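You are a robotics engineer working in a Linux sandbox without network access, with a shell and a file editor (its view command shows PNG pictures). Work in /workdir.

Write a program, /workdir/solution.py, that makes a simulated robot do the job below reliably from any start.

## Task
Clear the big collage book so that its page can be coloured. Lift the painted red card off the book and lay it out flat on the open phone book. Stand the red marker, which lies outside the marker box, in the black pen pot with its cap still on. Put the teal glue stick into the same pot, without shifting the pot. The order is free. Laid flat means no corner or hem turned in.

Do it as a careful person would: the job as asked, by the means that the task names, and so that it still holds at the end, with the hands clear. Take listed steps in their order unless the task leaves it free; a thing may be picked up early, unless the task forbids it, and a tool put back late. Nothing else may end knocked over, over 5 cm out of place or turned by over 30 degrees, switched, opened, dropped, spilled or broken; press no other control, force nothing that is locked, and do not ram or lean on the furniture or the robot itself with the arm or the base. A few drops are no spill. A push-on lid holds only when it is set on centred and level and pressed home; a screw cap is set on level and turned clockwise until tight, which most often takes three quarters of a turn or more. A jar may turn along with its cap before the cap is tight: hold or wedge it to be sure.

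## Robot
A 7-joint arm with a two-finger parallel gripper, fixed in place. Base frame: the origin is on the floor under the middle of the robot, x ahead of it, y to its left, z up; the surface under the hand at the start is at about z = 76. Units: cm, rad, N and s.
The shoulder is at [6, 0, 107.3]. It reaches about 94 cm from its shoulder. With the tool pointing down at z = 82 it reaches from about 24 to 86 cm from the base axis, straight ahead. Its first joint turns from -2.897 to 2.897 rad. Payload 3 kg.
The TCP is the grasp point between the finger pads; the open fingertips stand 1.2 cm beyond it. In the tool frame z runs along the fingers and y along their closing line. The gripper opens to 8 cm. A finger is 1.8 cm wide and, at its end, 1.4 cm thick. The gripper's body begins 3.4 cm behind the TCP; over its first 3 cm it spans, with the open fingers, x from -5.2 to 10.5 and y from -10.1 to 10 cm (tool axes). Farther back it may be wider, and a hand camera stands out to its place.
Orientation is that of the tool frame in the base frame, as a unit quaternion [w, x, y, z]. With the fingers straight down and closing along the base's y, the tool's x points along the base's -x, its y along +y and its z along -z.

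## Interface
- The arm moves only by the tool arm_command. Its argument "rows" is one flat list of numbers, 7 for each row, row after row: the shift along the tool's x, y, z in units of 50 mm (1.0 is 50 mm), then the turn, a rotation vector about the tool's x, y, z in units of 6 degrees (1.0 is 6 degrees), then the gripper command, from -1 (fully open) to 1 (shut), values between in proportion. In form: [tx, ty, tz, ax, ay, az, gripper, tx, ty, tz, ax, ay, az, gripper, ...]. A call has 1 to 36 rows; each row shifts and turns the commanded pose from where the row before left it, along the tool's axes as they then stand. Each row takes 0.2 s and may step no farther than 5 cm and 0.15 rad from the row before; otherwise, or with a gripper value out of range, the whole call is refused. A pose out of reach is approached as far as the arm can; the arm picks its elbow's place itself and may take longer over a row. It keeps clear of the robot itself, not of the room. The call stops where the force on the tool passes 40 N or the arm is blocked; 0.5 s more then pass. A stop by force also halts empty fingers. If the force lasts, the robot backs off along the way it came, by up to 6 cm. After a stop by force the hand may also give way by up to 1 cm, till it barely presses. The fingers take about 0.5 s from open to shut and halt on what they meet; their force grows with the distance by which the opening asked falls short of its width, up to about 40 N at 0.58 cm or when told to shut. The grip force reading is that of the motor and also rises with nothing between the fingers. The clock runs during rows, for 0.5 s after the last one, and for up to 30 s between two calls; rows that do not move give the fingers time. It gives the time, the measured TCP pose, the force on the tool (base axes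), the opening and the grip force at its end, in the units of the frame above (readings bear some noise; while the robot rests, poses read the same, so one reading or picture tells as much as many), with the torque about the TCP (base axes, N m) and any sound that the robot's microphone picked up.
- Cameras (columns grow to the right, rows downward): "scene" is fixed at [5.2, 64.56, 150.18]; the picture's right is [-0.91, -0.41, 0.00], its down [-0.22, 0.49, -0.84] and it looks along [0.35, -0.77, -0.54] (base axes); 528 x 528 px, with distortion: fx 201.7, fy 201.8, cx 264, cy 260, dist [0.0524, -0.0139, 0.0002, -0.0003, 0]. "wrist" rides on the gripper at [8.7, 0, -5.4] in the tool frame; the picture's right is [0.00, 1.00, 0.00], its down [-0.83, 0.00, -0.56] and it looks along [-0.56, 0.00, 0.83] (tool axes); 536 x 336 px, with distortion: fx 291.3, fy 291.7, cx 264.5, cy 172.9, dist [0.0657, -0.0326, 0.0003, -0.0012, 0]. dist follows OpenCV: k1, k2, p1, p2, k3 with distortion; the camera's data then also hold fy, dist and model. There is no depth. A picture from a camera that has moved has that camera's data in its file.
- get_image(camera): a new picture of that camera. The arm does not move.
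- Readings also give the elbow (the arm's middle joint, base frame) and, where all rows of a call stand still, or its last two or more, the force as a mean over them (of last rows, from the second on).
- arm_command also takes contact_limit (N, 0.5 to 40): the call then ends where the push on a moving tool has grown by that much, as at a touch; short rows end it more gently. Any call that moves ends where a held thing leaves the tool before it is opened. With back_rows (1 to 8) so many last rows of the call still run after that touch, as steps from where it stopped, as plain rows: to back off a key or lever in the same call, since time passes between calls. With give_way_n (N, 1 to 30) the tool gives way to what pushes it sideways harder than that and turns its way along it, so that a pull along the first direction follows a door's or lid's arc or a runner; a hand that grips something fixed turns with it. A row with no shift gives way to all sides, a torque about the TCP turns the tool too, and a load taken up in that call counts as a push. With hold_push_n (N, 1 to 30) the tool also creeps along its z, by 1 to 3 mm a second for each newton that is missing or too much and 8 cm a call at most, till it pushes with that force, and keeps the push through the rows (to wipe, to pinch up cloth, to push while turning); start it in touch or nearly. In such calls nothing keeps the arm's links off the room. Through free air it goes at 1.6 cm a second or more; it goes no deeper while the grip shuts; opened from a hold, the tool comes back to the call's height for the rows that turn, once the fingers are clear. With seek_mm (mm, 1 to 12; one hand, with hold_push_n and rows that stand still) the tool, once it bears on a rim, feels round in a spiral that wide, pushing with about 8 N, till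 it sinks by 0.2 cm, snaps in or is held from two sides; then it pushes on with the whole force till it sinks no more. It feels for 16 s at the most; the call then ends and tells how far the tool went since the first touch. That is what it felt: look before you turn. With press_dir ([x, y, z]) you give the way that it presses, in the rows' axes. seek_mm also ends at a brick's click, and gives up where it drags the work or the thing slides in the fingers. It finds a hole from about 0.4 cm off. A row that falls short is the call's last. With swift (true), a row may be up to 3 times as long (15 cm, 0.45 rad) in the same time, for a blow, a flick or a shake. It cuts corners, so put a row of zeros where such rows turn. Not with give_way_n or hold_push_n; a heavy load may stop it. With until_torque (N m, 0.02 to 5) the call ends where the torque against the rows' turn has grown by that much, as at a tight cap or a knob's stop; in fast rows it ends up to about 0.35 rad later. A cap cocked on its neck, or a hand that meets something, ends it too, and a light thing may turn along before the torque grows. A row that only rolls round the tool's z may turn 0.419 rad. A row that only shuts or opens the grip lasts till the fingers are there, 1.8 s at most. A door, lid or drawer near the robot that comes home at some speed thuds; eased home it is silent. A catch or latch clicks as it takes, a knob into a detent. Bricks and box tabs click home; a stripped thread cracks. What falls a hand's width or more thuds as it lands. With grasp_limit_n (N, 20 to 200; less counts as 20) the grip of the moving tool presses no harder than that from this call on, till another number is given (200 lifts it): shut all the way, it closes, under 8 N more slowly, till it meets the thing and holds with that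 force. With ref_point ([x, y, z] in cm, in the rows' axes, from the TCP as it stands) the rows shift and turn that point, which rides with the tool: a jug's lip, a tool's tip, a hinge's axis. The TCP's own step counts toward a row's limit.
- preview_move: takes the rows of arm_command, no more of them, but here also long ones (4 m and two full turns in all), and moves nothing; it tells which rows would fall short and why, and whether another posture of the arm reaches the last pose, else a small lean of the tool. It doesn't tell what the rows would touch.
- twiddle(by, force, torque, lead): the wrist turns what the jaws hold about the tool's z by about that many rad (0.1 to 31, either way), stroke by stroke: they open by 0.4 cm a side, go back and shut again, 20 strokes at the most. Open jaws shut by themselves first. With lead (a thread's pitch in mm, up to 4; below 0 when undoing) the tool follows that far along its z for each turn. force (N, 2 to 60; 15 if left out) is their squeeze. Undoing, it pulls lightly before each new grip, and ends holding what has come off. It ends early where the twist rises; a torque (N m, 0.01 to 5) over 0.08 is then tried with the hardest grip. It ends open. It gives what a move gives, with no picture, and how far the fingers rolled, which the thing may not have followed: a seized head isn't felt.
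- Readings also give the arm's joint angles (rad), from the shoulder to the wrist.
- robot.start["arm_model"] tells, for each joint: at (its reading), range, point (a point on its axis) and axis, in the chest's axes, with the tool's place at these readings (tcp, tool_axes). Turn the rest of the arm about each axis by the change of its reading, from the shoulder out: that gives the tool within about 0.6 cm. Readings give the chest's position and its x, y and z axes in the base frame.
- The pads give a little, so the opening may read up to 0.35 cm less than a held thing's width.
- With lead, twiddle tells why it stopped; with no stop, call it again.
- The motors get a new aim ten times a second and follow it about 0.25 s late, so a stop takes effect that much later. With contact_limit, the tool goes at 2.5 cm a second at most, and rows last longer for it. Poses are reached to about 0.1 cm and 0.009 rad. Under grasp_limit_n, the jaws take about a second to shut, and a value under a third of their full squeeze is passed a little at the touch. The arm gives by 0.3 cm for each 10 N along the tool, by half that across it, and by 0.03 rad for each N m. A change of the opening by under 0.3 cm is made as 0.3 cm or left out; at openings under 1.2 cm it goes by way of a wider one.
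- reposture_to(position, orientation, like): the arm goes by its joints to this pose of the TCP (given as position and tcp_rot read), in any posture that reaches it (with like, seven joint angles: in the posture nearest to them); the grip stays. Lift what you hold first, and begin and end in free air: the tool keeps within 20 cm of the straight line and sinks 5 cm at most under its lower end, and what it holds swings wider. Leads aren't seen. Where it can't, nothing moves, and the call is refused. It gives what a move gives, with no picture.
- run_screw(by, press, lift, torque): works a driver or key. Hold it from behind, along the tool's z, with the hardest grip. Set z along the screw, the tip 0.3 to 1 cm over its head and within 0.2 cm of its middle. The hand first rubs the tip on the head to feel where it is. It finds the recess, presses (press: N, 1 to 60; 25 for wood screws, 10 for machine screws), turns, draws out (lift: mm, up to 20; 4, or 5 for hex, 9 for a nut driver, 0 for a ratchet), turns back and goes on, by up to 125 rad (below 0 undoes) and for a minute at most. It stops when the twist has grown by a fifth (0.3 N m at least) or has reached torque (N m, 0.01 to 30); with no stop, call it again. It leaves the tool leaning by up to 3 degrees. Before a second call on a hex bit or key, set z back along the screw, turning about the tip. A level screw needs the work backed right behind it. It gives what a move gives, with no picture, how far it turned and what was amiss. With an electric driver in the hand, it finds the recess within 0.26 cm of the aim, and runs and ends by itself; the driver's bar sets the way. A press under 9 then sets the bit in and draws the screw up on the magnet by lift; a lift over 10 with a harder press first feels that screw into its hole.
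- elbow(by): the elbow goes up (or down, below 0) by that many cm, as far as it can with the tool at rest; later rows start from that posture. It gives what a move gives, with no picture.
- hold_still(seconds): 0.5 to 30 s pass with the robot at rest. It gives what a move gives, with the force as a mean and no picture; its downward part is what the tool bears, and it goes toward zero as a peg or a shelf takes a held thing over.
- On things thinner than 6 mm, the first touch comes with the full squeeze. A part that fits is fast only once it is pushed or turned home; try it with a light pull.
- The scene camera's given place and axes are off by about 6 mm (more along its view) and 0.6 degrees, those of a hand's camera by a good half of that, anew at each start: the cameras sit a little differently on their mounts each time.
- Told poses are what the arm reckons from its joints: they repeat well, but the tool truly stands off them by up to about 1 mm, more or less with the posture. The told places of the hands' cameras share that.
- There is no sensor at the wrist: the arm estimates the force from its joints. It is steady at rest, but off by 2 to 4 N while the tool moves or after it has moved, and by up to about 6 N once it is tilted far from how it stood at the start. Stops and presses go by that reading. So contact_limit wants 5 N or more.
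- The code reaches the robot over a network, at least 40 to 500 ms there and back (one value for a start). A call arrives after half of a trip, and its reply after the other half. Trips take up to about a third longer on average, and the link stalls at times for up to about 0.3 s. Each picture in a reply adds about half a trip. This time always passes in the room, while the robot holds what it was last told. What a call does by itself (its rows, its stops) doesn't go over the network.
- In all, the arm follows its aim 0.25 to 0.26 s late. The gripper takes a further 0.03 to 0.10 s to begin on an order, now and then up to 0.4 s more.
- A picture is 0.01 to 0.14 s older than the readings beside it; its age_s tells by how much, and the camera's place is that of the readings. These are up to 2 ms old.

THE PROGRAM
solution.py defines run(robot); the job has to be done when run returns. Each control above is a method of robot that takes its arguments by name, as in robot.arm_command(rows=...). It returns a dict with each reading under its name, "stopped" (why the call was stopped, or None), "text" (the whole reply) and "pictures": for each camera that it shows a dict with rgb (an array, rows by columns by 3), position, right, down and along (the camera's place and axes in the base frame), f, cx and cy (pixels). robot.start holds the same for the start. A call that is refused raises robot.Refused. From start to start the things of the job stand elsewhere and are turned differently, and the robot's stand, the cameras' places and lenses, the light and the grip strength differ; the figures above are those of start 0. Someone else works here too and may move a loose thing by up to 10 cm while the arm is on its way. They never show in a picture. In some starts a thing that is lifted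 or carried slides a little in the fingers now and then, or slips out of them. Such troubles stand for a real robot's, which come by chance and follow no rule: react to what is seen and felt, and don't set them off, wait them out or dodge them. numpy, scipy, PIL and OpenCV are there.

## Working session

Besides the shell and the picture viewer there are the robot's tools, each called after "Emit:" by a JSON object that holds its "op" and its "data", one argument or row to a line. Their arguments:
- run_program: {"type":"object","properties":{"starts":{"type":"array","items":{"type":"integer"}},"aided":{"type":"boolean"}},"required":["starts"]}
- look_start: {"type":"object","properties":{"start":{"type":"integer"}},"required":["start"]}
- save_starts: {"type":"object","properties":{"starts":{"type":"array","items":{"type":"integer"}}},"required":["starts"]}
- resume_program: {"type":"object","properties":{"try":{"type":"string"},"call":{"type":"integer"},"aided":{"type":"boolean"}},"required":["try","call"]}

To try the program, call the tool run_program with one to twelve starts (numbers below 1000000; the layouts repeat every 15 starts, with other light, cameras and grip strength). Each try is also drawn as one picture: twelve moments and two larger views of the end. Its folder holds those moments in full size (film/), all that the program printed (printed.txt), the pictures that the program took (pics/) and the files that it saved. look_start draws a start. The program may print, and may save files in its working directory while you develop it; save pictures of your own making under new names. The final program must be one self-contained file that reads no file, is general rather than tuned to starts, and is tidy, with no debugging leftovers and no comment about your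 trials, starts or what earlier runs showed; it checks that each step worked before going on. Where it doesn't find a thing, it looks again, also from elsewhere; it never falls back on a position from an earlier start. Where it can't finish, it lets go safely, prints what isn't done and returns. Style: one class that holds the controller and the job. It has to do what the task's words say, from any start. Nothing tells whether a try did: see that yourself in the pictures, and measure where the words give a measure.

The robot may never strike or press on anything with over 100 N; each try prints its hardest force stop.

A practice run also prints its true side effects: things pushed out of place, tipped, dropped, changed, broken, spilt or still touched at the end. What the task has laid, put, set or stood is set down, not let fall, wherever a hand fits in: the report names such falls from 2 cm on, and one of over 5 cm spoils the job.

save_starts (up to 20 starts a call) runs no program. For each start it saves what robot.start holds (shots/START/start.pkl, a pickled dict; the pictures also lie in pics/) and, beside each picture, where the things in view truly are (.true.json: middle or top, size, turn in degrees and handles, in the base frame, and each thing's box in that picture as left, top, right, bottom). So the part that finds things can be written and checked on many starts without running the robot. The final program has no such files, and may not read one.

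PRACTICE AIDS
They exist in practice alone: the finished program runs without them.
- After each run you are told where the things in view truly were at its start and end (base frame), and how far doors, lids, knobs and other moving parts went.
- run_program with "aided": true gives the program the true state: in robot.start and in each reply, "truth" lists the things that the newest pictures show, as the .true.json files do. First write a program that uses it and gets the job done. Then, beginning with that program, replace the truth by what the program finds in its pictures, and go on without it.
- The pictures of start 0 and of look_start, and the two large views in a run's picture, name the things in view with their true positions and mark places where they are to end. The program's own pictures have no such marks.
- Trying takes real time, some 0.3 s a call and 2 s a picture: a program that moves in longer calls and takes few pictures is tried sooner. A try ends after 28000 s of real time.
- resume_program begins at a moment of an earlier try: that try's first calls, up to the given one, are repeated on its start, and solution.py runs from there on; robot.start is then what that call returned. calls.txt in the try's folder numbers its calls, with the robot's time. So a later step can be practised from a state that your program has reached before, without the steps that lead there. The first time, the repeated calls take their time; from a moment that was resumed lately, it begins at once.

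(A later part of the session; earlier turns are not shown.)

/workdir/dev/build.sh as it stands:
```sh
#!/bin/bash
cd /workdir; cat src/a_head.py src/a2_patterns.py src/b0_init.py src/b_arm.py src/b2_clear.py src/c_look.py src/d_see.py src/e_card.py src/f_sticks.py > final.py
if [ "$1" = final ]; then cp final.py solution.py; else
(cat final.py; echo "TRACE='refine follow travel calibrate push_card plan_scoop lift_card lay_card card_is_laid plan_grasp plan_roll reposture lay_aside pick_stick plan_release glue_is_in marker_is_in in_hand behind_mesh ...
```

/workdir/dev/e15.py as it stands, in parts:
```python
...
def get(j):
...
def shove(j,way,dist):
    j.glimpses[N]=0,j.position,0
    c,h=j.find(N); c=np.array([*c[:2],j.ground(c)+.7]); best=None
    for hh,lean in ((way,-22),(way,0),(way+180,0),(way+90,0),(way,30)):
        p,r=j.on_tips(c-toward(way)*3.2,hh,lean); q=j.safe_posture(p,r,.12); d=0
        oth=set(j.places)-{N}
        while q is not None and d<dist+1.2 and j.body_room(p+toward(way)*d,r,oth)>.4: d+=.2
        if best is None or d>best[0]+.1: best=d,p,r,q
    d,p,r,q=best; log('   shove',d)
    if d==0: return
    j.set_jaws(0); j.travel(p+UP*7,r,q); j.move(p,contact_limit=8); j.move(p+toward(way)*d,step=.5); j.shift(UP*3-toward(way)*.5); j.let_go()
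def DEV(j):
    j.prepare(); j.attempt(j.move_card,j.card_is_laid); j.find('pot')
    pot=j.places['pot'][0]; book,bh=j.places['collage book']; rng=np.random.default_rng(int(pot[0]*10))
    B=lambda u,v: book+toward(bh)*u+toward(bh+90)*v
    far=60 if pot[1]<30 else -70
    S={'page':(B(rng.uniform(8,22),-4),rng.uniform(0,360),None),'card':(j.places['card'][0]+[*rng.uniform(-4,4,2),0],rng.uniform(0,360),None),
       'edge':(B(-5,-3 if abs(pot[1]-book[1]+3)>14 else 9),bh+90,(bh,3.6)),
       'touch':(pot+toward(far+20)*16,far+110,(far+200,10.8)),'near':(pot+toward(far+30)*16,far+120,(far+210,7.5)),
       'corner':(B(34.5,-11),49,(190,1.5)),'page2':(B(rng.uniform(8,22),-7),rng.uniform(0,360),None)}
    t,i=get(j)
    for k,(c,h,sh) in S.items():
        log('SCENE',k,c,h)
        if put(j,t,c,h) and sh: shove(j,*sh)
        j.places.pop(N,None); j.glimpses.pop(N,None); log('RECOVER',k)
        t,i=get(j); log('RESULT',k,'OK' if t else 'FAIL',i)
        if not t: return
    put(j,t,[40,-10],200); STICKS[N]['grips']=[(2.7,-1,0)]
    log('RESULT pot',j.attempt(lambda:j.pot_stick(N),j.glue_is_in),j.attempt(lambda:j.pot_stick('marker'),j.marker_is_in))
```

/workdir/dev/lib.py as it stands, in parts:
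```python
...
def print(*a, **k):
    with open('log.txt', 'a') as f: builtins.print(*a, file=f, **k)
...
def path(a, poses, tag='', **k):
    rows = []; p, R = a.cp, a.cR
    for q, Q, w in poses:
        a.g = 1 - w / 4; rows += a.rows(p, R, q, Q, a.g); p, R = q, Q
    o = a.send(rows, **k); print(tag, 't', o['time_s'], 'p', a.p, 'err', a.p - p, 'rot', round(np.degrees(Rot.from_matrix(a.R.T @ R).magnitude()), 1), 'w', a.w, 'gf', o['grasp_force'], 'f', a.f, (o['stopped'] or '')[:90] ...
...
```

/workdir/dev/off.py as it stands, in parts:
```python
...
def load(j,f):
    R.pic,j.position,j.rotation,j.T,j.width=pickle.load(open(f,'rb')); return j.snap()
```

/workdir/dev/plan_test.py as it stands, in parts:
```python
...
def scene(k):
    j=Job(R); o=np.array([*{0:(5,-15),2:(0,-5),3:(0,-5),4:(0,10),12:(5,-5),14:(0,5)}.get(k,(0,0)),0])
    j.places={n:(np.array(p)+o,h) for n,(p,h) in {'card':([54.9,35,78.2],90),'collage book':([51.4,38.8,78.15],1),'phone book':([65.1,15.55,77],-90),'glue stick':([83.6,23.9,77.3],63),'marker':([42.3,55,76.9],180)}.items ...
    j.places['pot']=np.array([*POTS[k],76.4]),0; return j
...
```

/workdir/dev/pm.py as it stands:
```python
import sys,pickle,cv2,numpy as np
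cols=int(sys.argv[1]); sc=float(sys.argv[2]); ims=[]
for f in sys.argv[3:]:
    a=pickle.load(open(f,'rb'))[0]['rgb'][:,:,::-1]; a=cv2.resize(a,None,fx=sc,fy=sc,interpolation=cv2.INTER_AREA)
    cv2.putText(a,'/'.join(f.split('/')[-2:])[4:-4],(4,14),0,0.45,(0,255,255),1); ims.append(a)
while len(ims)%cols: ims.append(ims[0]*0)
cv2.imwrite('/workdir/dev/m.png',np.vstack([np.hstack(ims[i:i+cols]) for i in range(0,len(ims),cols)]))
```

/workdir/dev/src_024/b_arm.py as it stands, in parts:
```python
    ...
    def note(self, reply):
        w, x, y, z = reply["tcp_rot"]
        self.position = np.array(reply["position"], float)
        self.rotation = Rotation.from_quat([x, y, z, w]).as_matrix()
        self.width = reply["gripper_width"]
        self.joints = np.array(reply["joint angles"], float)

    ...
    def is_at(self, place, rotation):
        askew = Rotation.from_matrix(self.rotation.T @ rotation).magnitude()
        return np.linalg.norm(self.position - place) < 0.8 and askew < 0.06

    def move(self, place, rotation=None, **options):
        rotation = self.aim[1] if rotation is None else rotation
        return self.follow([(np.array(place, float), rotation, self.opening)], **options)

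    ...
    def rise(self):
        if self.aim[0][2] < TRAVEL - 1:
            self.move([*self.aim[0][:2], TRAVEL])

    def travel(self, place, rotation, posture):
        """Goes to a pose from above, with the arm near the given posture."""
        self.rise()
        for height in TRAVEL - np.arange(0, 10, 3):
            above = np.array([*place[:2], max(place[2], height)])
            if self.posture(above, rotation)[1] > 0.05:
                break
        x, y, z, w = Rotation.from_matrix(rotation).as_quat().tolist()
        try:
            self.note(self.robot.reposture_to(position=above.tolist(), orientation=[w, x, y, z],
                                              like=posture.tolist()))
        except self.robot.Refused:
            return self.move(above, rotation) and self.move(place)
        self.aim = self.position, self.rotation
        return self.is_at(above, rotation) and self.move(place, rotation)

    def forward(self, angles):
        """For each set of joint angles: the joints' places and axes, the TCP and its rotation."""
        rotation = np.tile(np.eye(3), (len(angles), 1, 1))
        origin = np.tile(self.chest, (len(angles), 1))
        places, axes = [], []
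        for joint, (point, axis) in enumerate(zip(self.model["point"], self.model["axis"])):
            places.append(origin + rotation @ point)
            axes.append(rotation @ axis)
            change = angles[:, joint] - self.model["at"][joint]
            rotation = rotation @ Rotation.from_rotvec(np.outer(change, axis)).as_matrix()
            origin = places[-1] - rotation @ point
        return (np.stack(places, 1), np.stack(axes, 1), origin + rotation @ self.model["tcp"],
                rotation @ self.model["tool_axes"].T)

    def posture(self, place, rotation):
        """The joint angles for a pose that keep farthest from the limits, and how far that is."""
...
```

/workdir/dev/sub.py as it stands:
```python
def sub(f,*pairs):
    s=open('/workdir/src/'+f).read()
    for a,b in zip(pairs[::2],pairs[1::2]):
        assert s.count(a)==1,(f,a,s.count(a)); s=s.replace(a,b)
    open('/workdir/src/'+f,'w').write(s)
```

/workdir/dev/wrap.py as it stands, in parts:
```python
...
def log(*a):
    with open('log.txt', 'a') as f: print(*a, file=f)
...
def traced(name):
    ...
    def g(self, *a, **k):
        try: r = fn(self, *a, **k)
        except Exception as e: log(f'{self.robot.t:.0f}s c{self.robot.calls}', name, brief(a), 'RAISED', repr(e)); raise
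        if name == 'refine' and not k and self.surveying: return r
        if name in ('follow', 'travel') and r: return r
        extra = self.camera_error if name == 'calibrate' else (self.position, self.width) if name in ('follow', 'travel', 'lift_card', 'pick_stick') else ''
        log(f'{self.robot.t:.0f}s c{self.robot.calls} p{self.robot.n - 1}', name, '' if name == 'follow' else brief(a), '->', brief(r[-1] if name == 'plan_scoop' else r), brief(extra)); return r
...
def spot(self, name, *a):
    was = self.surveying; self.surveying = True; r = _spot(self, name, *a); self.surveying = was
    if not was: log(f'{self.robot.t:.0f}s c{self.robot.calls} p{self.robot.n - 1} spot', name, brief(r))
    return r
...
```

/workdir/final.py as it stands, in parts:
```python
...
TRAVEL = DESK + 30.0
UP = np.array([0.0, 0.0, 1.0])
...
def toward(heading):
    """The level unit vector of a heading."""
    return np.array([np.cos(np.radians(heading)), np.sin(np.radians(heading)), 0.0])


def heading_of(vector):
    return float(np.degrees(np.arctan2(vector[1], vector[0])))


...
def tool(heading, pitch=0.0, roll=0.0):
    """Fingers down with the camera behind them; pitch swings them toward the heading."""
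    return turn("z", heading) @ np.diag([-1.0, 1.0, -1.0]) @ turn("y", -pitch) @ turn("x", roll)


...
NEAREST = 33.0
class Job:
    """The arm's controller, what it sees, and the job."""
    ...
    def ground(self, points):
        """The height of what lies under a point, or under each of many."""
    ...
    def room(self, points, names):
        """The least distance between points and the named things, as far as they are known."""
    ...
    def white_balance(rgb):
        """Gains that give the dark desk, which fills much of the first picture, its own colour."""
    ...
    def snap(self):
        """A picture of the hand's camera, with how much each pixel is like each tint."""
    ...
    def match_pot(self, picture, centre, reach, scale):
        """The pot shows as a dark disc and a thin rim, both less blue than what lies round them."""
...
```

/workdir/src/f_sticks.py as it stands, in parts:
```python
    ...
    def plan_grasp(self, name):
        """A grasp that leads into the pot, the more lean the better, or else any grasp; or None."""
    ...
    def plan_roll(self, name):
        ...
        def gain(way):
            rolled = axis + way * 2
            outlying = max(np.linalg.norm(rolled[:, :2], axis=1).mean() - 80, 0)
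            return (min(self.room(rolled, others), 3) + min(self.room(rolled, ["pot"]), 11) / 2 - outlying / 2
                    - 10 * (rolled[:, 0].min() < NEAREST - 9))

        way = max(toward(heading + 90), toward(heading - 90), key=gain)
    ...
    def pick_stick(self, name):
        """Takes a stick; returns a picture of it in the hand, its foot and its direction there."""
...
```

```bash
cd /workdir; cat > /tmp/ed6.py <<'E'
exec(open('dev/sub.py').read())
sub('f_sticks.py','''            return (min(self.room(rolled, others), 3) + min(self.room(rolled, ["pot"]), 11) / 2 - outlying / 2
                    - 10 * (rolled[:, 0].min() < NEAREST - 9))
''','''            return (np.interp(self.room(rolled, others), [0, radius, 3], [-8, 0, 2])
                    + min(self.room(rolled, ["pot"]), 11) / 4 - outlying / 4)
''')
s=open('src/b_arm.py').read()
a=s.index('    def travel'); b=s.index('    def forward')
new='''    def reposture(self, place, rotation, posture):
        """Goes to a pose by the joints, and tells whether the robot found a way."""
        x, y, z, w = Rotation.from_matrix(rotation).as_quat().tolist()
        try:
            self.note(self.robot.reposture_to(position=place.tolist(), orientation=[w, x, y, z],
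                                              like=posture.tolist()))
        except self.robot.Refused:
            return False
        self.aim = self.position, self.rotation
        return True

    def travel(self, place, rotation, posture):
        """Goes to a pose from above, with the arm near the given posture."""
        self.rise()
        for height in TRAVEL - np.arange(0, 10, 3):
            above = np.array([*place[:2], max(place[2], height)])
            if self.posture(above, rotation)[1] > 0.05:
                break
        if not self.reposture(above, rotation, posture):
            bearing = heading_of(self.position + place)
            easy = toward(bearing) * 55 + UP * TRAVEL, tool(bearing)
            self.reposture(*easy, self.posture(*easy)[0])
            if not self.reposture(above, rotation, posture):
                self.move(above, rotation)
        return self.is_at(above, rotation) and self.move(place, rotation)

'''
open('src/b_arm.py','w').write(s[:a]+new+s[b:])
s=open('dev/wrap.py').read().replace("('follow', 'travel') and r","('follow', 'travel', 'reposture') and r"); open('dev/wrap.py','w').write(s)
s=open('dev/e15.py').read()
s=s.replace("j.move(p+toward(way)*d,step=.5)","j.move(p+toward(way)*d,step=.5,contact_limit=10)").replace("j.ground(c)+.7","j.ground(c)+.5")
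s=s.replace("(way,-22),(way,0),(way+180,0),(way+90,0),(way,30)","(way,0),(way+180,0),(way+90,0),(way,30)")
s=s.replace("-3 if abs(pot[1]-book[1]+3)>14 else 9","-4").replace("t,i=get(j)\n    for k","t,i=get(j); S={k:S[k] for k in ('edge','touch','card','corner')}\n    for k")
s=s.replace("    if d==0: return\n","    if d==0: return\n    fling=d<dist+1\n").replace("j.move(p+toward(way)*d,step=.5,contact_limit=10)","j.move(p+toward(way)*(d-1.5),step=.5,contact_limit=10); j.move(p+toward(way)*d,step=2 if fling else .3)")
open('dev/e15.py','w').write(s)
E
python3 /tmp/ed6.py; dev/build.sh e15.py
cat > /tmp/hov.py <<'E'
import sys,glob,re,pickle; sys.path.insert(0,'/workdir/dev'); from plan_test import *
for d in sorted(glob.glob('/workdir/runs/024_*'))[:12]:
    L=open(d+'/log.txt').read()
    st=pickle.load(open(d+'/p00.pkl','rb')); j=scene(0); j.gains=j.white_balance(cv2.imread(sorted(glob.glob(d+'/pics/*wrist*png'))[0])[...,::-1].copy())
    s=d[-2:]
    for m in re.finditer(r' p(\d+) behind_mesh \((\w+)',L):
        pic,pos,rot,T,w=pickle.load(open(d+'/p%02d.pkl'%(int(m.group(1))-1),'rb'))
        class RR: get_image=staticmethod(lambda camera:{'pictures':{'wrist':pic}})
        j.robot=RR; j.position,j.rotation,j.width=pos,rot,w; P=j.snap()
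        pot=np.array([*map(float,re.findall(r'spot pot \([\d.]+ \[ *([\d.]+) +([\d.]+)',L[:m.start()])[-1]),76.4])
        f0=j.match_pot(P,pot,0.6,0.1); f1=j.spot('pot',P,pot,11)
        off=max(j.match_pot(P,pot+toward(a)*r,0.6,0.1)[0] for a in range(0,360,45) for r in (2.5,5,8))
        s+=f' | {m.group(2)[:4]} {f0[0]:.2f} best {f1[0]:.2f} d {np.linalg.norm(f1[1]-pot):.1f} off {off:.2f}'
    print(s)
E
python3 /tmp/hov.py
```

```text
66 | glue 0.16 best 0.18 d 0.7 off 0.04 | mark 0.00 best 0.00 d 17.0 off 0.00
70 | glue 0.20 best 0.21 d 0.1 off 0.07 | mark 0.00 best 0.00 d 17.0 off 0.00
74 | glue 0.35 best 0.34 d 0.5 off 0.11 | mark 0.00 best 0.00 d 17.0 off 0.00
75 | glue 0.05 best 0.12 d 9.5 off 0.03 | mark 0.00 best 0.00 d 17.0 off 0.00
76 | mark 0.00 best 0.00 d 17.0 off 0.00
77 | glue 0.07 best 0.12 d 11.5 off 0.02 | mark 0.00 best 0.00 d 17.0 off 0.00
78 | glue 0.06 best 0.05 d 10.1 off 0.01 | mark 0.00 best 0.00 d 17.0 off 0.00
79 | glue 0.12 best 0.13 d 11.0 off 0.08 | mark 0.00 best 0.00 d 17.0 off 0.00
80 | glue 0.20 best 0.20 d 0.2 off 0.06 | mark 0.00 best 0.00 d 17.0 off 0.00
81 | glue 0.13 best 0.13 d 0.3 off 0.04 | mark 0.00 best 0.00 d 17.0 off 0.00
82 | glue 0.19 best 0.20 d 0.2 off 0.09 | mark 0.00 best 0.00 d 17.0 off 0.00
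83 | glue 0.11 best 0.11 d 0.4 off 0.04 | mark 0.00 best 0.00 d 17.0 off 0.00
```

Emit:
{"op": "run_program", "data": {
  "starts": [77,64,67],
  "aided": true
}}

```text
start 77: the program ran to its end; ended at 770 s after 391 calls; force stops 2, the hardest at 40 N; side effects: none; picture: runs/030_start77/film.png
truly, at the start (base frame, cm): painted red card middle [65.0, 33.2, 78.2], its own corners [[57.8, 43.1, 78.1], [58.0, 23.1, 78.1], [72.2, 23.3, 78.1], [72.0, 43.3, 78.1]], 100% lying open; open phone book top [65.1, 9.6, 77.0], turned -90.0 degrees; red marker middle [41.9, 50.0, 76.9], turned -87.0 degrees; teal glue stick middle [83.6, 18.8, 77.3], turned 153.0 degrees; pen pot middle [27.3, 40.0, 80.9], turned -16.0 degrees; top page of the phone book middle [65.1, 9.6, 77.0], its own corners [[51.4, 19.1, 77.0], [51.1, 0.4, 77.0], [78.8, 0.1, 77.0], [79.1, 18.7, 77.0]], 100% lying open; old phone book middle [65.5, 10.5, 77.0], turned -90.0 degrees; striped paper tape middle [59.5, -2.7, 76.7], turned -90.0 degrees; torn snippet of cream paper middle [66.9, 2.6, 77.0], its own corners [[66.2, 3.4, 77.0], [66.0, 2.3, 77.0], [67.6, 1.9, 77.0], [67.9, 3.0, 77.0]], 100% lying open; quilt page of the glue book middle [65.7, 33.7, 78.1], turned to -0.0 degrees (shut 0.0, open 180.0); second page of the glue book middle [65.7, 33.7, 78.0], turned to -0.0 degrees (shut 0.0, open 180.0); third page of the glue book middle [65.7, 33.7, 77.9], turned to -0.0 degrees (shut 0.0, open 180.0); cap of the green marker middle [52.6, 45.9, 79.0], turned -179.0 degrees; big glue book middle [66.3, 33.7, 77.1], turned -90.0 degrees; cap of the blue marker middle [54.4, 46.0, 79.0], turned 0.0 degrees; tuck flap of the marker box middle [61.0, 41.2, 78.8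], turned to 94.0 degrees (shut 0.0, open 90.0)
truly, at the end (base frame, cm): red marker middle [25.3, 40.5, 82.8], turned 64.0 degrees; pen pot middle [27.3, 40.0, 80.9], turned -16.0 degrees; cap of the red marker middle [24.8, 42.1, 87.6], turned 64.0 degrees; cap of the teal glue stick middle [26.5, 42.0, 83.6], turned 7.0 degrees; green marker middle [52.5, 51.0, 78.9], turned -179.0 degrees; blue marker middle [54.4, 51.1, 79.0], turned 0.0 degrees
truly, parts that move: quilt page of the glue book turns from 0 (shut) to 180 (open) degrees: -0 at the start, -0 to -0 on the way, -0 at the end; second page of the glue book turns from 0 (shut) to 180 (open) degrees: -0 at the start, -0 to -0 on the way, -0 at the end; third page of the glue book turns from 0 (shut) to 180 (open) degrees: -0 at the start, -0 to -0 on the way, -0 at the end; tuck flap of the marker box turns from 0 (shut) to 90 (open) degrees: 94 at the start, 94 to 94 on the way, 94 at the end; lid of the marker box turns from 0 (shut) to 180 (open) degrees: 74 at the start, 74 to 74.1 on the way, 74.1 at the end; knob of the teal glue stick turns from 0 (shut) to 720 (open) degrees: 180 at the start, 179.9 to 183 on the way, 183 at the end; knob of the plum glue stick turns from 0 (shut) to 720 (open) degrees: 180 at the start, 180 to 180 on the way, 180 at the end; stapler arm turns from 0 (shut) to 7 (open) degrees: -0 at the start, -0 to -0 on the way, -0 at the end

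start 64: the program ran to its end; ended at 1598 s after 663 calls; force stops 0; side effects: none; picture: runs/030_start64/film.png
truly, at the start (base frame, cm): painted red card middle [65.0, 48.2, 78.2], its own corners [[57.8, 58.1, 78.1], [58.0, 38.1, 78.1], [72.2, 38.3, 78.1], [72.0, 58.3, 78.1]], 100% lying open; open phone book top [65.1, 24.6, 77.0], turned -90.0 degrees; red marker middle [41.9, 65.0, 76.9], turned -87.0 degrees; teal glue stick middle [83.6, 33.8, 77.3], turned 153.0 degrees; pen pot middle [28.1, 29.7, 80.9], turned 25.0 degrees; striped paper tape middle [59.5, 12.3, 76.7], turned -90.0 degrees; torn snippet of cream paper middle [66.9, 17.6, 77.0], its own corners [[66.2, 18.4, 77.0], [66.0, 17.3, 77.0], [67.6, 16.9, 77.0], [67.9, 18.0, 77.0]], 100% lying open; top page of the phone book middle [65.1, 24.6, 77.0], its own corners [[51.4, 34.1, 77.0], [51.1, 15.4, 77.0], [78.8, 15.1, 77.0], [79.1, 33.7, 77.0]], 100% lying open; old phone book middle [65.5, 25.5, 77.0], turned -90.0 degrees
truly, at the end (base frame, cm): painted red card middle [64.8, 24.3, 77.1], its own corners [[75.0, 31.0, 77.0], [55.0, 31.7, 77.0], [54.6, 17.5, 77.0], [74.5, 16.9, 77.0]], 100% lying open; red marker middle [28.4, 32.1, 82.9], turned -112.0 degrees; pot top [28.1, 29.7, 76.4], turned 25.0 degrees; teal glue stick middle [28.4, 29.4, 80.7], turned 62.0 degrees; pen pot middle [28.1, 29.7, 80.9], turned 25.0 degrees; cap of the red marker middle [28.5, 32.8, 88.0], turned -112.0 degrees; cap of the teal glue stick middle [28.4, 29.4, 84.0], turned 62.0 degrees; knob of the teal glue stick middle [28.4, 29.4, 77.0], turned to 190.4 degrees (shut 0.0, open 720.0); cap of the green marker middle [52.6, 61.0, 79.0], turned -179.0 degrees; cap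 of the blue marker middle [54.3, 61.0, 79.0], turned 0.0 degrees; cap of the orange marker middle [56.1, 61.0, 79.0], turned 1.0 degrees; green marker middle [52.5, 66.1, 78.9], turned -179.0 degrees
truly, parts that move: tuck flap of the marker box turns from 0 (shut) to 90 (open) degrees: 94 at the start, 94 to 94 on the way, 94 at the end; quilt page of the glue book turns from 0 (shut) to 180 (open) degrees: -0 at the start, -0 to -0 on the way, -0 at the end; second page of the glue book turns from 0 (shut) to 180 (open) degrees: -0 at the start, -0 to -0 on the way, -0 at the end; third page of the glue book turns from 0 (shut) to 180 (open) degrees: -0 at the start, -0 to -0 on the way, -0 at the end; lid of the marker box turns from 0 (shut) to 180 (open) degrees: 74 at the start, 74 to 74.2 on the way, 74.2 at the end; knob of the teal glue stick turns from 0 (shut) to 720 (open) degrees: 180 at the start, 180 to 190.4 on the way, 190.4 at the end; knob of the plum glue stick turns from 0 (shut) to 720 (open) degrees: 180 at the start, 180 to 180 on the way, 180 at the end; stapler arm turns from 0 (shut) to 7 (open) degrees: -0 at the start, -0 to -0 on the way, -0 at the end

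start 67: the program ran to its end; ended at 332 s after 164 calls; force stops 0; side effects: none; picture: runs/030_start67/film.png
truly, at the start (base frame, cm): painted red card middle [65.0, 38.2, 78.2], its own corners [[57.8, 48.1, 78.1], [58.0, 28.1, 78.1], [72.2, 28.3, 78.1], [72.0, 48.3, 78.1]], 100% lying open; open phone book top [65.1, 14.6, 77.0], turned -90.0 degrees; red marker middle [41.9, 55.0, 76.9], turned -87.0 degrees; pot top [38.2, 45.7, 76.4], turned 68.0 degrees; teal glue stick middle [83.6, 23.8, 77.3], turned 153.0 degrees; pen pot middle [38.2, 45.7, 80.9], turned 68.0 degrees; cap of the green marker middle [52.6, 50.9, 79.0], turned -179.0 degrees; cap of the blue marker middle [54.4, 51.0, 79.0], turned 0.0 degrees; cap of the orange marker middle [56.2, 51.0, 79.0], turned 1.0 degrees; tuck flap of the marker box middle [61.0, 46.2, 78.8], turned to 94.0 degrees (shut 0.0, open 90.0); cap of the purple marker middle [58.2, 51.0, 79.0], turned -179.0 degrees; cap of the brown marker middle [60.0, 51.1, 79.0], turned 0.0 degrees; lid of the marker box middle [61.0, 47.9, 78.4], turned to 74.0 degrees (shut 0.0, open 180.0); cap of the red marker middle [47.0, 55.0, 77.1], turned -87.0 degrees; quilt page of the glue book middle [65.7, 38.7, 78.1], turned to -0.0 degrees (shut 0.0, open 180.0); second page of the glue book middle [65.7, 38.7, 78.0], turned to -0.0 degrees (shut 0.0, open 180.0)
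truly, at the end (base frame, cm): painted red card middle [65.0, 14.2, 77.1], its own corners [[75.1, 21.0, 77.0], [55.1, 21.5, 77.0], [54.8, 7.3, 77.0], [74.8, 6.9, 77.0]], 100% lying open; open phone book top [65.1, 14.6, 77.0], turned -90.0 degrees; red marker middle [41.9, 55.0, 76.9], turned -87.0 degrees; pot top [38.2, 45.7, 76.4], turned 69.0 degrees; teal glue stick middle [42.0, 41.9, 77.0], turned -53.0 degrees; pen pot middle [38.2, 45.7, 80.9], turned 69.0 degrees; cap of the green marker middle [52.6, 50.8, 79.0], turned -179.0 degrees; cap of the blue marker middle [54.3, 50.9, 79.0], turned 1.0 degrees; cap of the teal glue stick middle [44.6, 43.9, 77.0], turned -53.0 degrees; cap of the orange marker middle [56.2, 50.9, 79.0], turned 1.0 degrees; green marker middle [52.5, 55.9, 78.9], turned -179.0 degrees; cap of the purple marker middle [58.3, 50.9, 79.0], turned -179.0 degrees; cap of the red marker middle [47.1, 55.0, 77.1], turned -87.0 degrees; blue marker middle [54.2, 56.0, 79.0], turned 1.0 degrees; knob of the teal glue stick middle [39.0, 39.7, 77.0], turned to 181.9 degrees (shut 0.0, open 720.0); cap of the brown marker middle [59.9, 51.0, 79.0], turned 1.0 degrees
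truly, parts that move: tuck flap of the marker box turns from 0 (shut) to 90 (open) degrees: 94 at the start, 94 to 94 on the way, 94 at the end; lid of the marker box turns from 0 (shut) to 180 (open) degrees: 74 at the start, 74 to 74.1 on the way, 74.1 at the end; quilt page of the glue book turns from 0 (shut) to 180 (open) degrees: -0 at the start, -0 to -0 on the way, -0 at the end; second page of the glue book turns from 0 (shut) to 180 (open) degrees: -0 at the start, -0 to -0 on the way, -0 at the end; third page of the glue book turns from 0 (shut) to 180 (open) degrees: -0 at the start, -0 to -0 on the way, -0 at the end; knob of the teal glue stick turns from 0 (shut) to 720 (open) degrees: 180 at the start, 180 to 181.9 on the way, 181.9 at the end; knob of the plum glue stick turns from 0 (shut) to 720 (open) degrees: 180 at the start, 180 to 180 on the way, 180 at the end
```

```bash
cd /workdir; cat > dev/lg2.sh <<'E'
#!/bin/bash
for d in "$@"; do echo "== $d"; sed -n '/^SCENE/,$p' $d/log.txt | grep -v -E "survey|follow  -> False|spot (pot|phone|collage)|in_hand|refine|SOUND|pick_stick .* ->|changed by as|plan_grasp.*None|pick_stick.*no room|TRUE.*in tool \[|behind_mesh|enter_pot" | sed -e 's/  */ /g' -e 's/ M \[.*\])/)/' -e 's/(glue stick)//' -e 's/ c[0-9]* p/ p/' -e 's/teal glue stick/g/' -e 's/ in tool//' -e 's/\] *$//' -e 's/\[[-0-9. ]*\]) *$//'| cut -c1-110 | awk '!/RAISED/ || $0!~last {print} {if(/RAISED/) last="RAISED"}' ; done
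E
chmod +x dev/lg2.sh; dev/lg2.sh runs/030_start77 runs/030_start67 | head -90;  dev/lg2.sh runs/030_start64 | head -75
```

```text
== runs/030_start77
SCENE edge [46.51 29.45 78.15] 90.5
 stop 84 arm_command [46.65, 27.11, 77.81] [-0.5, -0.6, 0.0] stopped in row 5: the force on the tool passed it
 TRUE g [46.2, 30.2, 77.0] 5.0 90 
172s p18 spot glue stick (0.72 [46.22 30.27 77.15] 94.50)
173s p19 spot glue stick (0.77 [46.22 30.04 77.15] 94.50)
 shove 4.800000000000002
RECOVER edge
 TRUE g [50.3, 30.5, 77.3] -174.0 90 
210s p21 spot glue stick (0.79 [50.44 30.32 77.15] 94.00)
210s p21 plan_roll  -> ([50.94 30.36 79.23] 
 TRUE g [48.4, 30.4, 77.3] 6.0 90 
244s p22 spot glue stick (0.76 [48.37 30.23 77.15] 95.00)
244s p22 plan_roll  -> ([48.86 30.28 79.23] 
 TRUE g [37.3, 29.3, 77.0] -174.0 90 
275s p23 spot glue stick (0.43 [66.84 29.48 77.15] 55.00)
292s p26 spot glue stick (0.83 [37.28 29.09 77.15] 94.00)
292s p26 plan_grasp  -> ((-2.30 1 42 0) 4.20 
RESULT edge OK 0
SCENE touch [37.6 27.65 76.4 ] 40
 TRUE g [37.2, 27.1, 77.0] -49.0 90 
327s p29 spot glue stick (0.84 [37.23 27.1 77.15] 221.00)
328s p30 spot glue stick (0.84 [37.41 27.23 77.15] 221.50)
 shove 9.799999999999997
RECOVER touch
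 TRUE g [31.7, 33.6, 77.0] 132.0 90 
369s p33 spot glue stick (0.81 [31.8 33.63 77.15] 222.00)
369s p33 plan_grasp  -> ((3.04 1 -22 20) 6.02 
391s p35 spot glue stick (0.81 [31.81 33.59 77.15] 220.00)
391s p35 plan_roll  -> ([31.45 33.86 79.52] 
 TRUE g [29.6, 35.4, 77.0] -49.0 90 
425s p36 spot glue stick (0.79 [29.77 35.29 77.15] 220.00)
425s p36 plan_roll  -> ([27.03 33.64 79.52] 
 TRUE g [30.5, 34.2, 77.0] -50.0 90 
460s p37 spot glue stick (0.84 [30.71 34.14 77.15] 218.50)
460s p37 plan_roll  -> ([30.35 34.42 79.52] 
488s p37 reposture ([ 34.55 38.42 106. ]) -> False 
 TRUE g [31.1, 33.0, 77.0] 128.0 90 
494s p38 spot glue stick (0.82 [31.06 33.19 77.15] 218.00)
494s p38 plan_grasp  -> ((2.70 -1 42 0) 4.20 
 stop 242 arm_command [28.84, 31.23, 77.55] [-0.8, 0.6, 0.9] stopped in row 15: the force on the tool passed i
RESULT touch OK 1
SCENE card [66.29 12.25 77.05] 349.89153048085717
517s p40 reposture ([ 63.49 12.75 106. ]) -> False 
517s p40 reposture ([ 49.65 23.67 106. ]) -> False 
517s p40 reposture ([ 63.49 12.75 106. ]) -> False 
RECOVER card
 TRUE g [66.3, 12.2, 78.0] 80.0 90 
543s p42 spot glue stick (0.72 [66.42 12.33 78.15] 167.00)
543s p42 plan_grasp  -> ((-2.30 1 42 0) 4.20 
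RESULT card OK 0
SCENE corner [86.07 22.8 78.15] 49
 TRUE g [86.5, 23.1, 77.3] -41.0 90 
582s p45 spot glue stick (0.74 [86.92 23.29 77.15] 50.00)
583s p46 spot glue stick (0.77 [86.93 23.18 77.15] 49.50)
 shove 0
RECOVER corner
594s p48 spot glue stick (0.77 [86.86 23.16 77.15] 49.50)
594s p48 plan_grasp  -> ((-2.30 1 34 0) 3.30 
RESULT corner OK 0
 TRUE g [39.4, -10.5, 77.0] 111.0 90 
653s p54 spot glue stick (0.83 [ 39.59 -10.32 77.15] 199.50)
653s p54 plan_grasp  -> ((2.70 -1 14 0) 4.20 
677s p57 plan_release (glue stick [ 6.74 -0. 2.17] [ 0.97 -0. 0.25] None ()) -> (120 
677s p57 reposture ([ 27.42 39.77 106. ]) -> False 
 TRUE g [27.0, 40.6, 80.7] 5.0 27 
712s p60 glue_is_in () -> True 
715s p62 spot marker (0.88 [42.09 49.85 76.9 ] 177.50)
715s p62 plan_grasp (marker) -> ((-3.80 1 11 0) 3.70 
736s p65 plan_release (marker [10.43 0. 2.94] [0.98 0. 0.2 ] M ()) -> (90 
 TRUE red marker [25.3, 40.5, 82.8] 64.0 19 
770s p69 marker_is_in () -> True 
RESULT pot None None
== runs/030_start67
SCENE edge [46.54 34.35 78.15] 91.5
 TRUE g [46.4, 35.3, 77.0] -179.0 90 
185s p18 spot glue stick (0.72 [46.45 35.38 77.15] 93.50)
187s p19 spot glue stick (0.72 [46.43 35.16 77.15] 93.50)
 shove 0
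RECOVER edge
198s p21 spot glue stick (0.72 [46.44 35.19 77.15] 93.50)
198s p21 plan_grasp  -> ((-2.30 1 40 0) 4.20 
RESULT edge OK 0
SCENE touch [48.53 33.36 76.4 ] 40
 TRUE g [49.0, 33.7, 78.1] 72.0 74 
244s p24 spot glue stick (0.75 [49. 33.74 77.15] 37.00)
 shove 9.799999999999997
RECOVER touch
 TRUE g [42.0, 41.9, 77.0] -53.0 90 
282s p26 spot glue stick (0.84 [41.81 41.98 77.15] 36.00)
== runs/030_start64
SCENE edge [46.14 44.41 78.15] 91.5
 TRUE g [46.2, 44.9, 77.0] -179.0 90 
188s p18 spot glue stick (0.72 [45.99 45. 77.15] 88.00)
190s p19 spot glue stick (0.72 [46.02 44.92 77.15] 88.00)
 shove 4.800000000000002
RECOVER edge
 TRUE g [50.3, 45.0, 77.3] 0.0 90 
244s p23 spot glue stick (0.81 [50.28 45.14 79.3 ] 90.00)
244s p23 plan_roll  -> ([50.78 45.14 79.23] 
278s p24 spot glue stick (0.81 [50.26 45.06 77.15] 90.00)
278s p24 plan_roll  -> ([50.76 45.06 79.23] 
313s p25 spot glue stick (0.81 [50.33 45.24 77.15] 89.50)
313s p25 plan_roll  -> ([50.83 45.23 79.23] 
 TRUE g [50.6, 45.4, 77.3] 1.0 90 
347s p26 spot glue stick (0.74 [50.51 45.41 77.15] 90.00)
347s p26 plan_roll  -> ([51.01 45.41 79.23] 
383s p27 spot glue stick (0.74 [50.53 45.54 77.15] 89.50)
383s p27 plan_roll  -> ([51.03 45.53 79.23] 
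 TRUE g [50.6, 45.7, 77.3] 1.0 90 
417s p28 spot glue stick (0.75 [50.51 45.71 77.15] 89.50)
417s p28 plan_roll  -> ([51.01 45.71 79.23] 
 TRUE g [50.6, 45.9, 77.3] 1.0 90 
452s p29 spot glue stick (0.78 [50.53 45.99 77.15] 90.00)
452s p29 plan_roll  -> ([51.03 45.99 79.23] 
 TRUE g [50.6, 46.1, 77.3] 1.0 90 
486s p30 spot glue stick (0.80 [50.51 46.16 77.15] 90.00)
486s p30 plan_roll  -> ([51.01 46.16 79.23] 
 TRUE g [50.3, 46.2, 77.3] 1.0 90 
521s p31 spot glue stick (0.78 [50.14 46.24 77.15] 91.00)
521s p31 plan_roll  -> ([50.63 46.25 79.23] 
 TRUE g [49.9, 46.2, 77.3] -180.0 90 
556s p32 spot glue stick (0.69 [50.05 46.25 77.15] 91.50)
556s p32 plan_roll  -> ([50.55 46.26 79.23] 
590s p33 spot glue stick (0.70 [50.12 46.28 77.15] 92.00)
590s p33 plan_roll  -> ([50.62 46.3 79.23] 
 TRUE g [48.9, 46.1, 77.3] -179.0 90 
624s p34 spot glue stick (0.76 [48.79 46.1 77.15] 91.00)
624s p34 plan_roll  -> ([49.29 46.11 79.23] 
 TRUE g [44.1, 46.0, 77.0] 1.0 90 
660s p35 spot glue stick (0.72 [44.12 46.03 77.15] 93.00)
662s p36 spot glue stick (0.72 [44.05 46.06 77.15] 94.00)
662s p36 plan_grasp  -> ((-2.30 1 40 0) 4.20 
RESULT edge OK 3
SCENE touch [30.77 45.52 76.4 ] 170
 TRUE g [30.5, 45.5, 77.0] 79.0 90 
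703s p39 spot glue stick (0.82 [30.32 45.52 77.15] 167.00)
 shove 9.599999999999998
RECOVER touch
 TRUE g [28.8, 36.4, 77.0] -100.0 90 
754s p42 spot glue stick (0.82 [28.8 36.56 77.15] 171.50)
754s p42 plan_roll  -> ([28.82 36.14 79.52] 
 TRUE g [29.1, 37.8, 77.0] 80.0 90 
783s p43 spot glue stick (0.74 [28.98 37.77 77.15] 167.50)
783s p43 plan_grasp  -> ((3.04 -1 42 -20) 6.02 
RESULT touch OK 0
SCENE card [61.44 21.78 77.05] 67.83806817451837
RECOVER card
 TRUE g [61.6, 22.4, 78.0] 157.0 90 
836s p47 spot glue stick (0.64 [61.49 22.39 78.15] 245.00)
838s p48 spot glue stick (0.65 [61.53 22.39 78.15] 245.50)
850s p50 spot glue stick (0.64 [61.51 22.39 78.15] 245.00)
852s p51 spot glue stick (0.65 [61.69 22.55 78.15] 241.50)
873s p54 spot glue stick (0.62 [61.49 22.34 78.15] 245.00)
874s p55 spot glue stick (0.65 [61.51 22.41 78.15] 245.00)
893s p58 spot glue stick (0.61 [61.53 22.38 78.15] 245.50)
894s p59 spot glue stick (0.65 [61.52 22.39 78.15] 245.50)
904s p61 spot glue stick (0.63 [61.47 22.37 78.15] 245.50)
906s p62 spot glue stick (0.65 [61.65 22.53 78.15] 241.50)
941s p66 spot glue stick (0.64 [61.54 22.37 78.15] 245.00)
942s p67 spot glue stick (0.65 [61.64 22.53 78.15] 242.00)
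954s p69 spot glue stick (0.63 [61.49 22.41 78.15] 245.50)
956s p70 spot glue stick (0.65 [61.67 22.56 78.15] 242.00)
978s p73 spot glue stick (0.62 [61.51 22.34 78.15] 244.50)
981s p74 spot glue stick (0.64 [61.48 22.42 78.15] 245.50)
```

```bash
cd /workdir; cat > dev/e16.py <<'E'
def run(robot):
    j=Job.__new__(Job); j.robot=robot; j.note(robot.start); j.aim=j.position,j.rotation; j.opening=4.2
    z=j.position[2]; print(j.position)
    for i in range(6):
        rows=[*(j.rotation.T@[0,0,-.1/5]),0,0,0,1-4.2/4]*18
        o=robot.arm_command(rows=rows,contact_limit=5); print(o['position'],o['stopped']); j.note(o); j.aim=j.position,j.rotation
        j.move([*j.position[:2],z+i*.017])
E
cat final.py dev/e16.py > solution.py; python3 dev/pm.py 2 1 runs/030_start64/p47.pkl runs/030_start64/p23.pkl runs/030_start67/p26.pkl runs/030_start77/p34.pkl
```

```text
(no output)
```

Emit:
{"op": "resume_program", "data": {
  "try": "030_start77",
  "call": 241
}}

```text
start 77: the program ran to its end; ended at 523 s after 12 calls; force stops 1, the hardest at 40 N; side effects: none; picture: runs/031_start77/film.png
truly, at the start (base frame, cm): painted red card middle [65.0, 33.2, 78.2], its own corners [[57.8, 43.1, 78.1], [58.0, 23.1, 78.1], [72.2, 23.3, 78.1], [72.0, 43.3, 78.1]], 100% lying open; open phone book top [65.1, 9.6, 77.0], turned -90.0 degrees; red marker middle [41.9, 50.0, 76.9], turned -87.0 degrees; teal glue stick middle [83.6, 18.8, 77.3], turned 153.0 degrees; pen pot middle [27.3, 40.0, 80.9], turned -16.0 degrees; top page of the phone book middle [65.1, 9.6, 77.0], its own corners [[51.4, 19.1, 77.0], [51.1, 0.4, 77.0], [78.8, 0.1, 77.0], [79.1, 18.7, 77.0]], 100% lying open; old phone book middle [65.5, 10.5, 77.0], turned -90.0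 degrees; striped paper tape middle [59.5, -2.7, 76.7], turned -90.0 degrees; torn snippet of cream paper middle [66.9, 2.6, 77.0], its own corners [[66.2, 3.4, 77.0], [66.0, 2.3, 77.0], [67.6, 1.9, 77.0], [67.9, 3.0, 77.0]], 100% lying open; quilt page of the glue book middle [65.7, 33.7, 78.1], turned to -0.0 degrees (shut 0.0, open 180.0); second page of the glue book middle [65.7, 33.7, 78.0], turned to -0.0 degrees (shut 0.0, open 180.0); third page of the glue book middle [65.7, 33.7, 77.9], turned to -0.0 degrees (shut 0.0, open 180.0); cap of the green marker middle [52.6, 45.9, 79.0], turned -179.0 degrees; big glue book middle [66.3, 33.7, 77.1], turned -90.0 degrees; cap of the blue marker middle [54.4, 46.0, 79.0], turned 0.0 degrees; tuck flap of the marker box middle [61.0, 41.2, 78.8], turned to 94.0 degrees (shut 0.0, open 90.0)
truly, at the end (base frame, cm): painted red card middle [65.0, 9.2, 77.1], its own corners [[75.2, 15.9, 77.0], [55.2, 16.6, 77.0], [54.7, 2.5, 77.0], [74.7, 1.8, 77.0]], 100% lying open; open phone book top [65.1, 9.6, 77.0], turned -90.0 degrees; red marker middle [41.9, 50.0, 76.9], turned -87.0 degrees; pot top [27.3, 40.0, 76.4], turned -16.0 degrees; teal glue stick middle [31.1, 33.0, 77.0], turned 128.0 degrees; pen pot middle [27.3, 40.0, 80.9], turned -16.0 degrees; cap of the teal glue stick middle [28.5, 31.0, 77.0], turned 128.0 degrees; knob of the teal glue stick middle [34.1, 35.3, 77.0], turned to 181.4 degrees (shut 0.0, open 720.0); cap of the red marker middle [47.1, 50.0, 77.1], turned -86.0 degrees; cap of the green marker middle [52.6, 45.9, 79.0], turned -179.0 degrees; cap of the blue marker middle [54.5, 46.0, 79.0], turned 1.0 degrees; cap of the orange marker middle [56.1, 46.0, 79.0], turned 1.0 degrees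; green marker middle [52.5, 51.0, 78.9], turned -179.0 degrees; cap of the purple marker middle [58.2, 46.0, 79.0], turned -179.0 degrees; blue marker middle [54.4, 51.1, 79.0], turned 0.0 degrees; tuck flap of the marker box middle [61.0, 41.2, 78.8], turned to 94.0 degrees (shut 0.0, open 90.0)
truly, parts that move: quilt page of the glue book turns from 0 (shut) to 180 (open) degrees: -0 at the start, -0 to -0 on the way, -0 at the end; second page of the glue book turns from 0 (shut) to 180 (open) degrees: -0 at the start, -0 to -0 on the way, -0 at the end; third page of the glue book turns from 0 (shut) to 180 (open) degrees: -0 at the start, -0 to -0 on the way, -0 at the end; tuck flap of the marker box turns from 0 (shut) to 90 (open) degrees: 94 at the start, 94 to 94 on the way, 94 at the end; lid of the marker box turns from 0 (shut) to 180 (open) degrees: 74 at the start, 74 to 74.1 on the way, 74.1 at the end; knob of the teal glue stick turns from 0 (shut) to 720 (open) degrees: 180 at the start, 179.9 to 182.8 on the way, 181.4 at the end; knob of the plum glue stick turns from 0 (shut) to 720 (open) degrees: 180 at the start, 180 to 180 on the way, 180 at the end
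[28.9  31.18 77.49]
[28.9, 31.18, 77.49] stopped in row 3: the force on the tool changed by as much as was asked; the commanded pose now lies on the row's line, as far along as the tool got
[28.9, 31.18, 77.51] stopped in row 3: the force on the tool changed by as much as was asked; the commanded pose now lies on the row's line, as far along as the tool got
[28.89, 31.18, 77.51] stopped in row 3: the force on the tool changed by as much as was asked; the commanded pose now lies on the row's line, as far along as the tool got
[28.9, 31.18, 77.5] stopped in row 3: the force on the tool changed by as much as was asked; the commanded pose now lies on the row's line, as far along as the tool got
[28.89, 31.18, 77.5] stopped in row 4: the force on the tool changed by as much as was asked; the commanded pose now lies on the row's line, as far along as the tool got
[28.89, 31.18, 77.5] stopped in row 4: the force on the tool changed by as much as was asked; the commanded pose now lies on the row's line, as far along as the tool got
```

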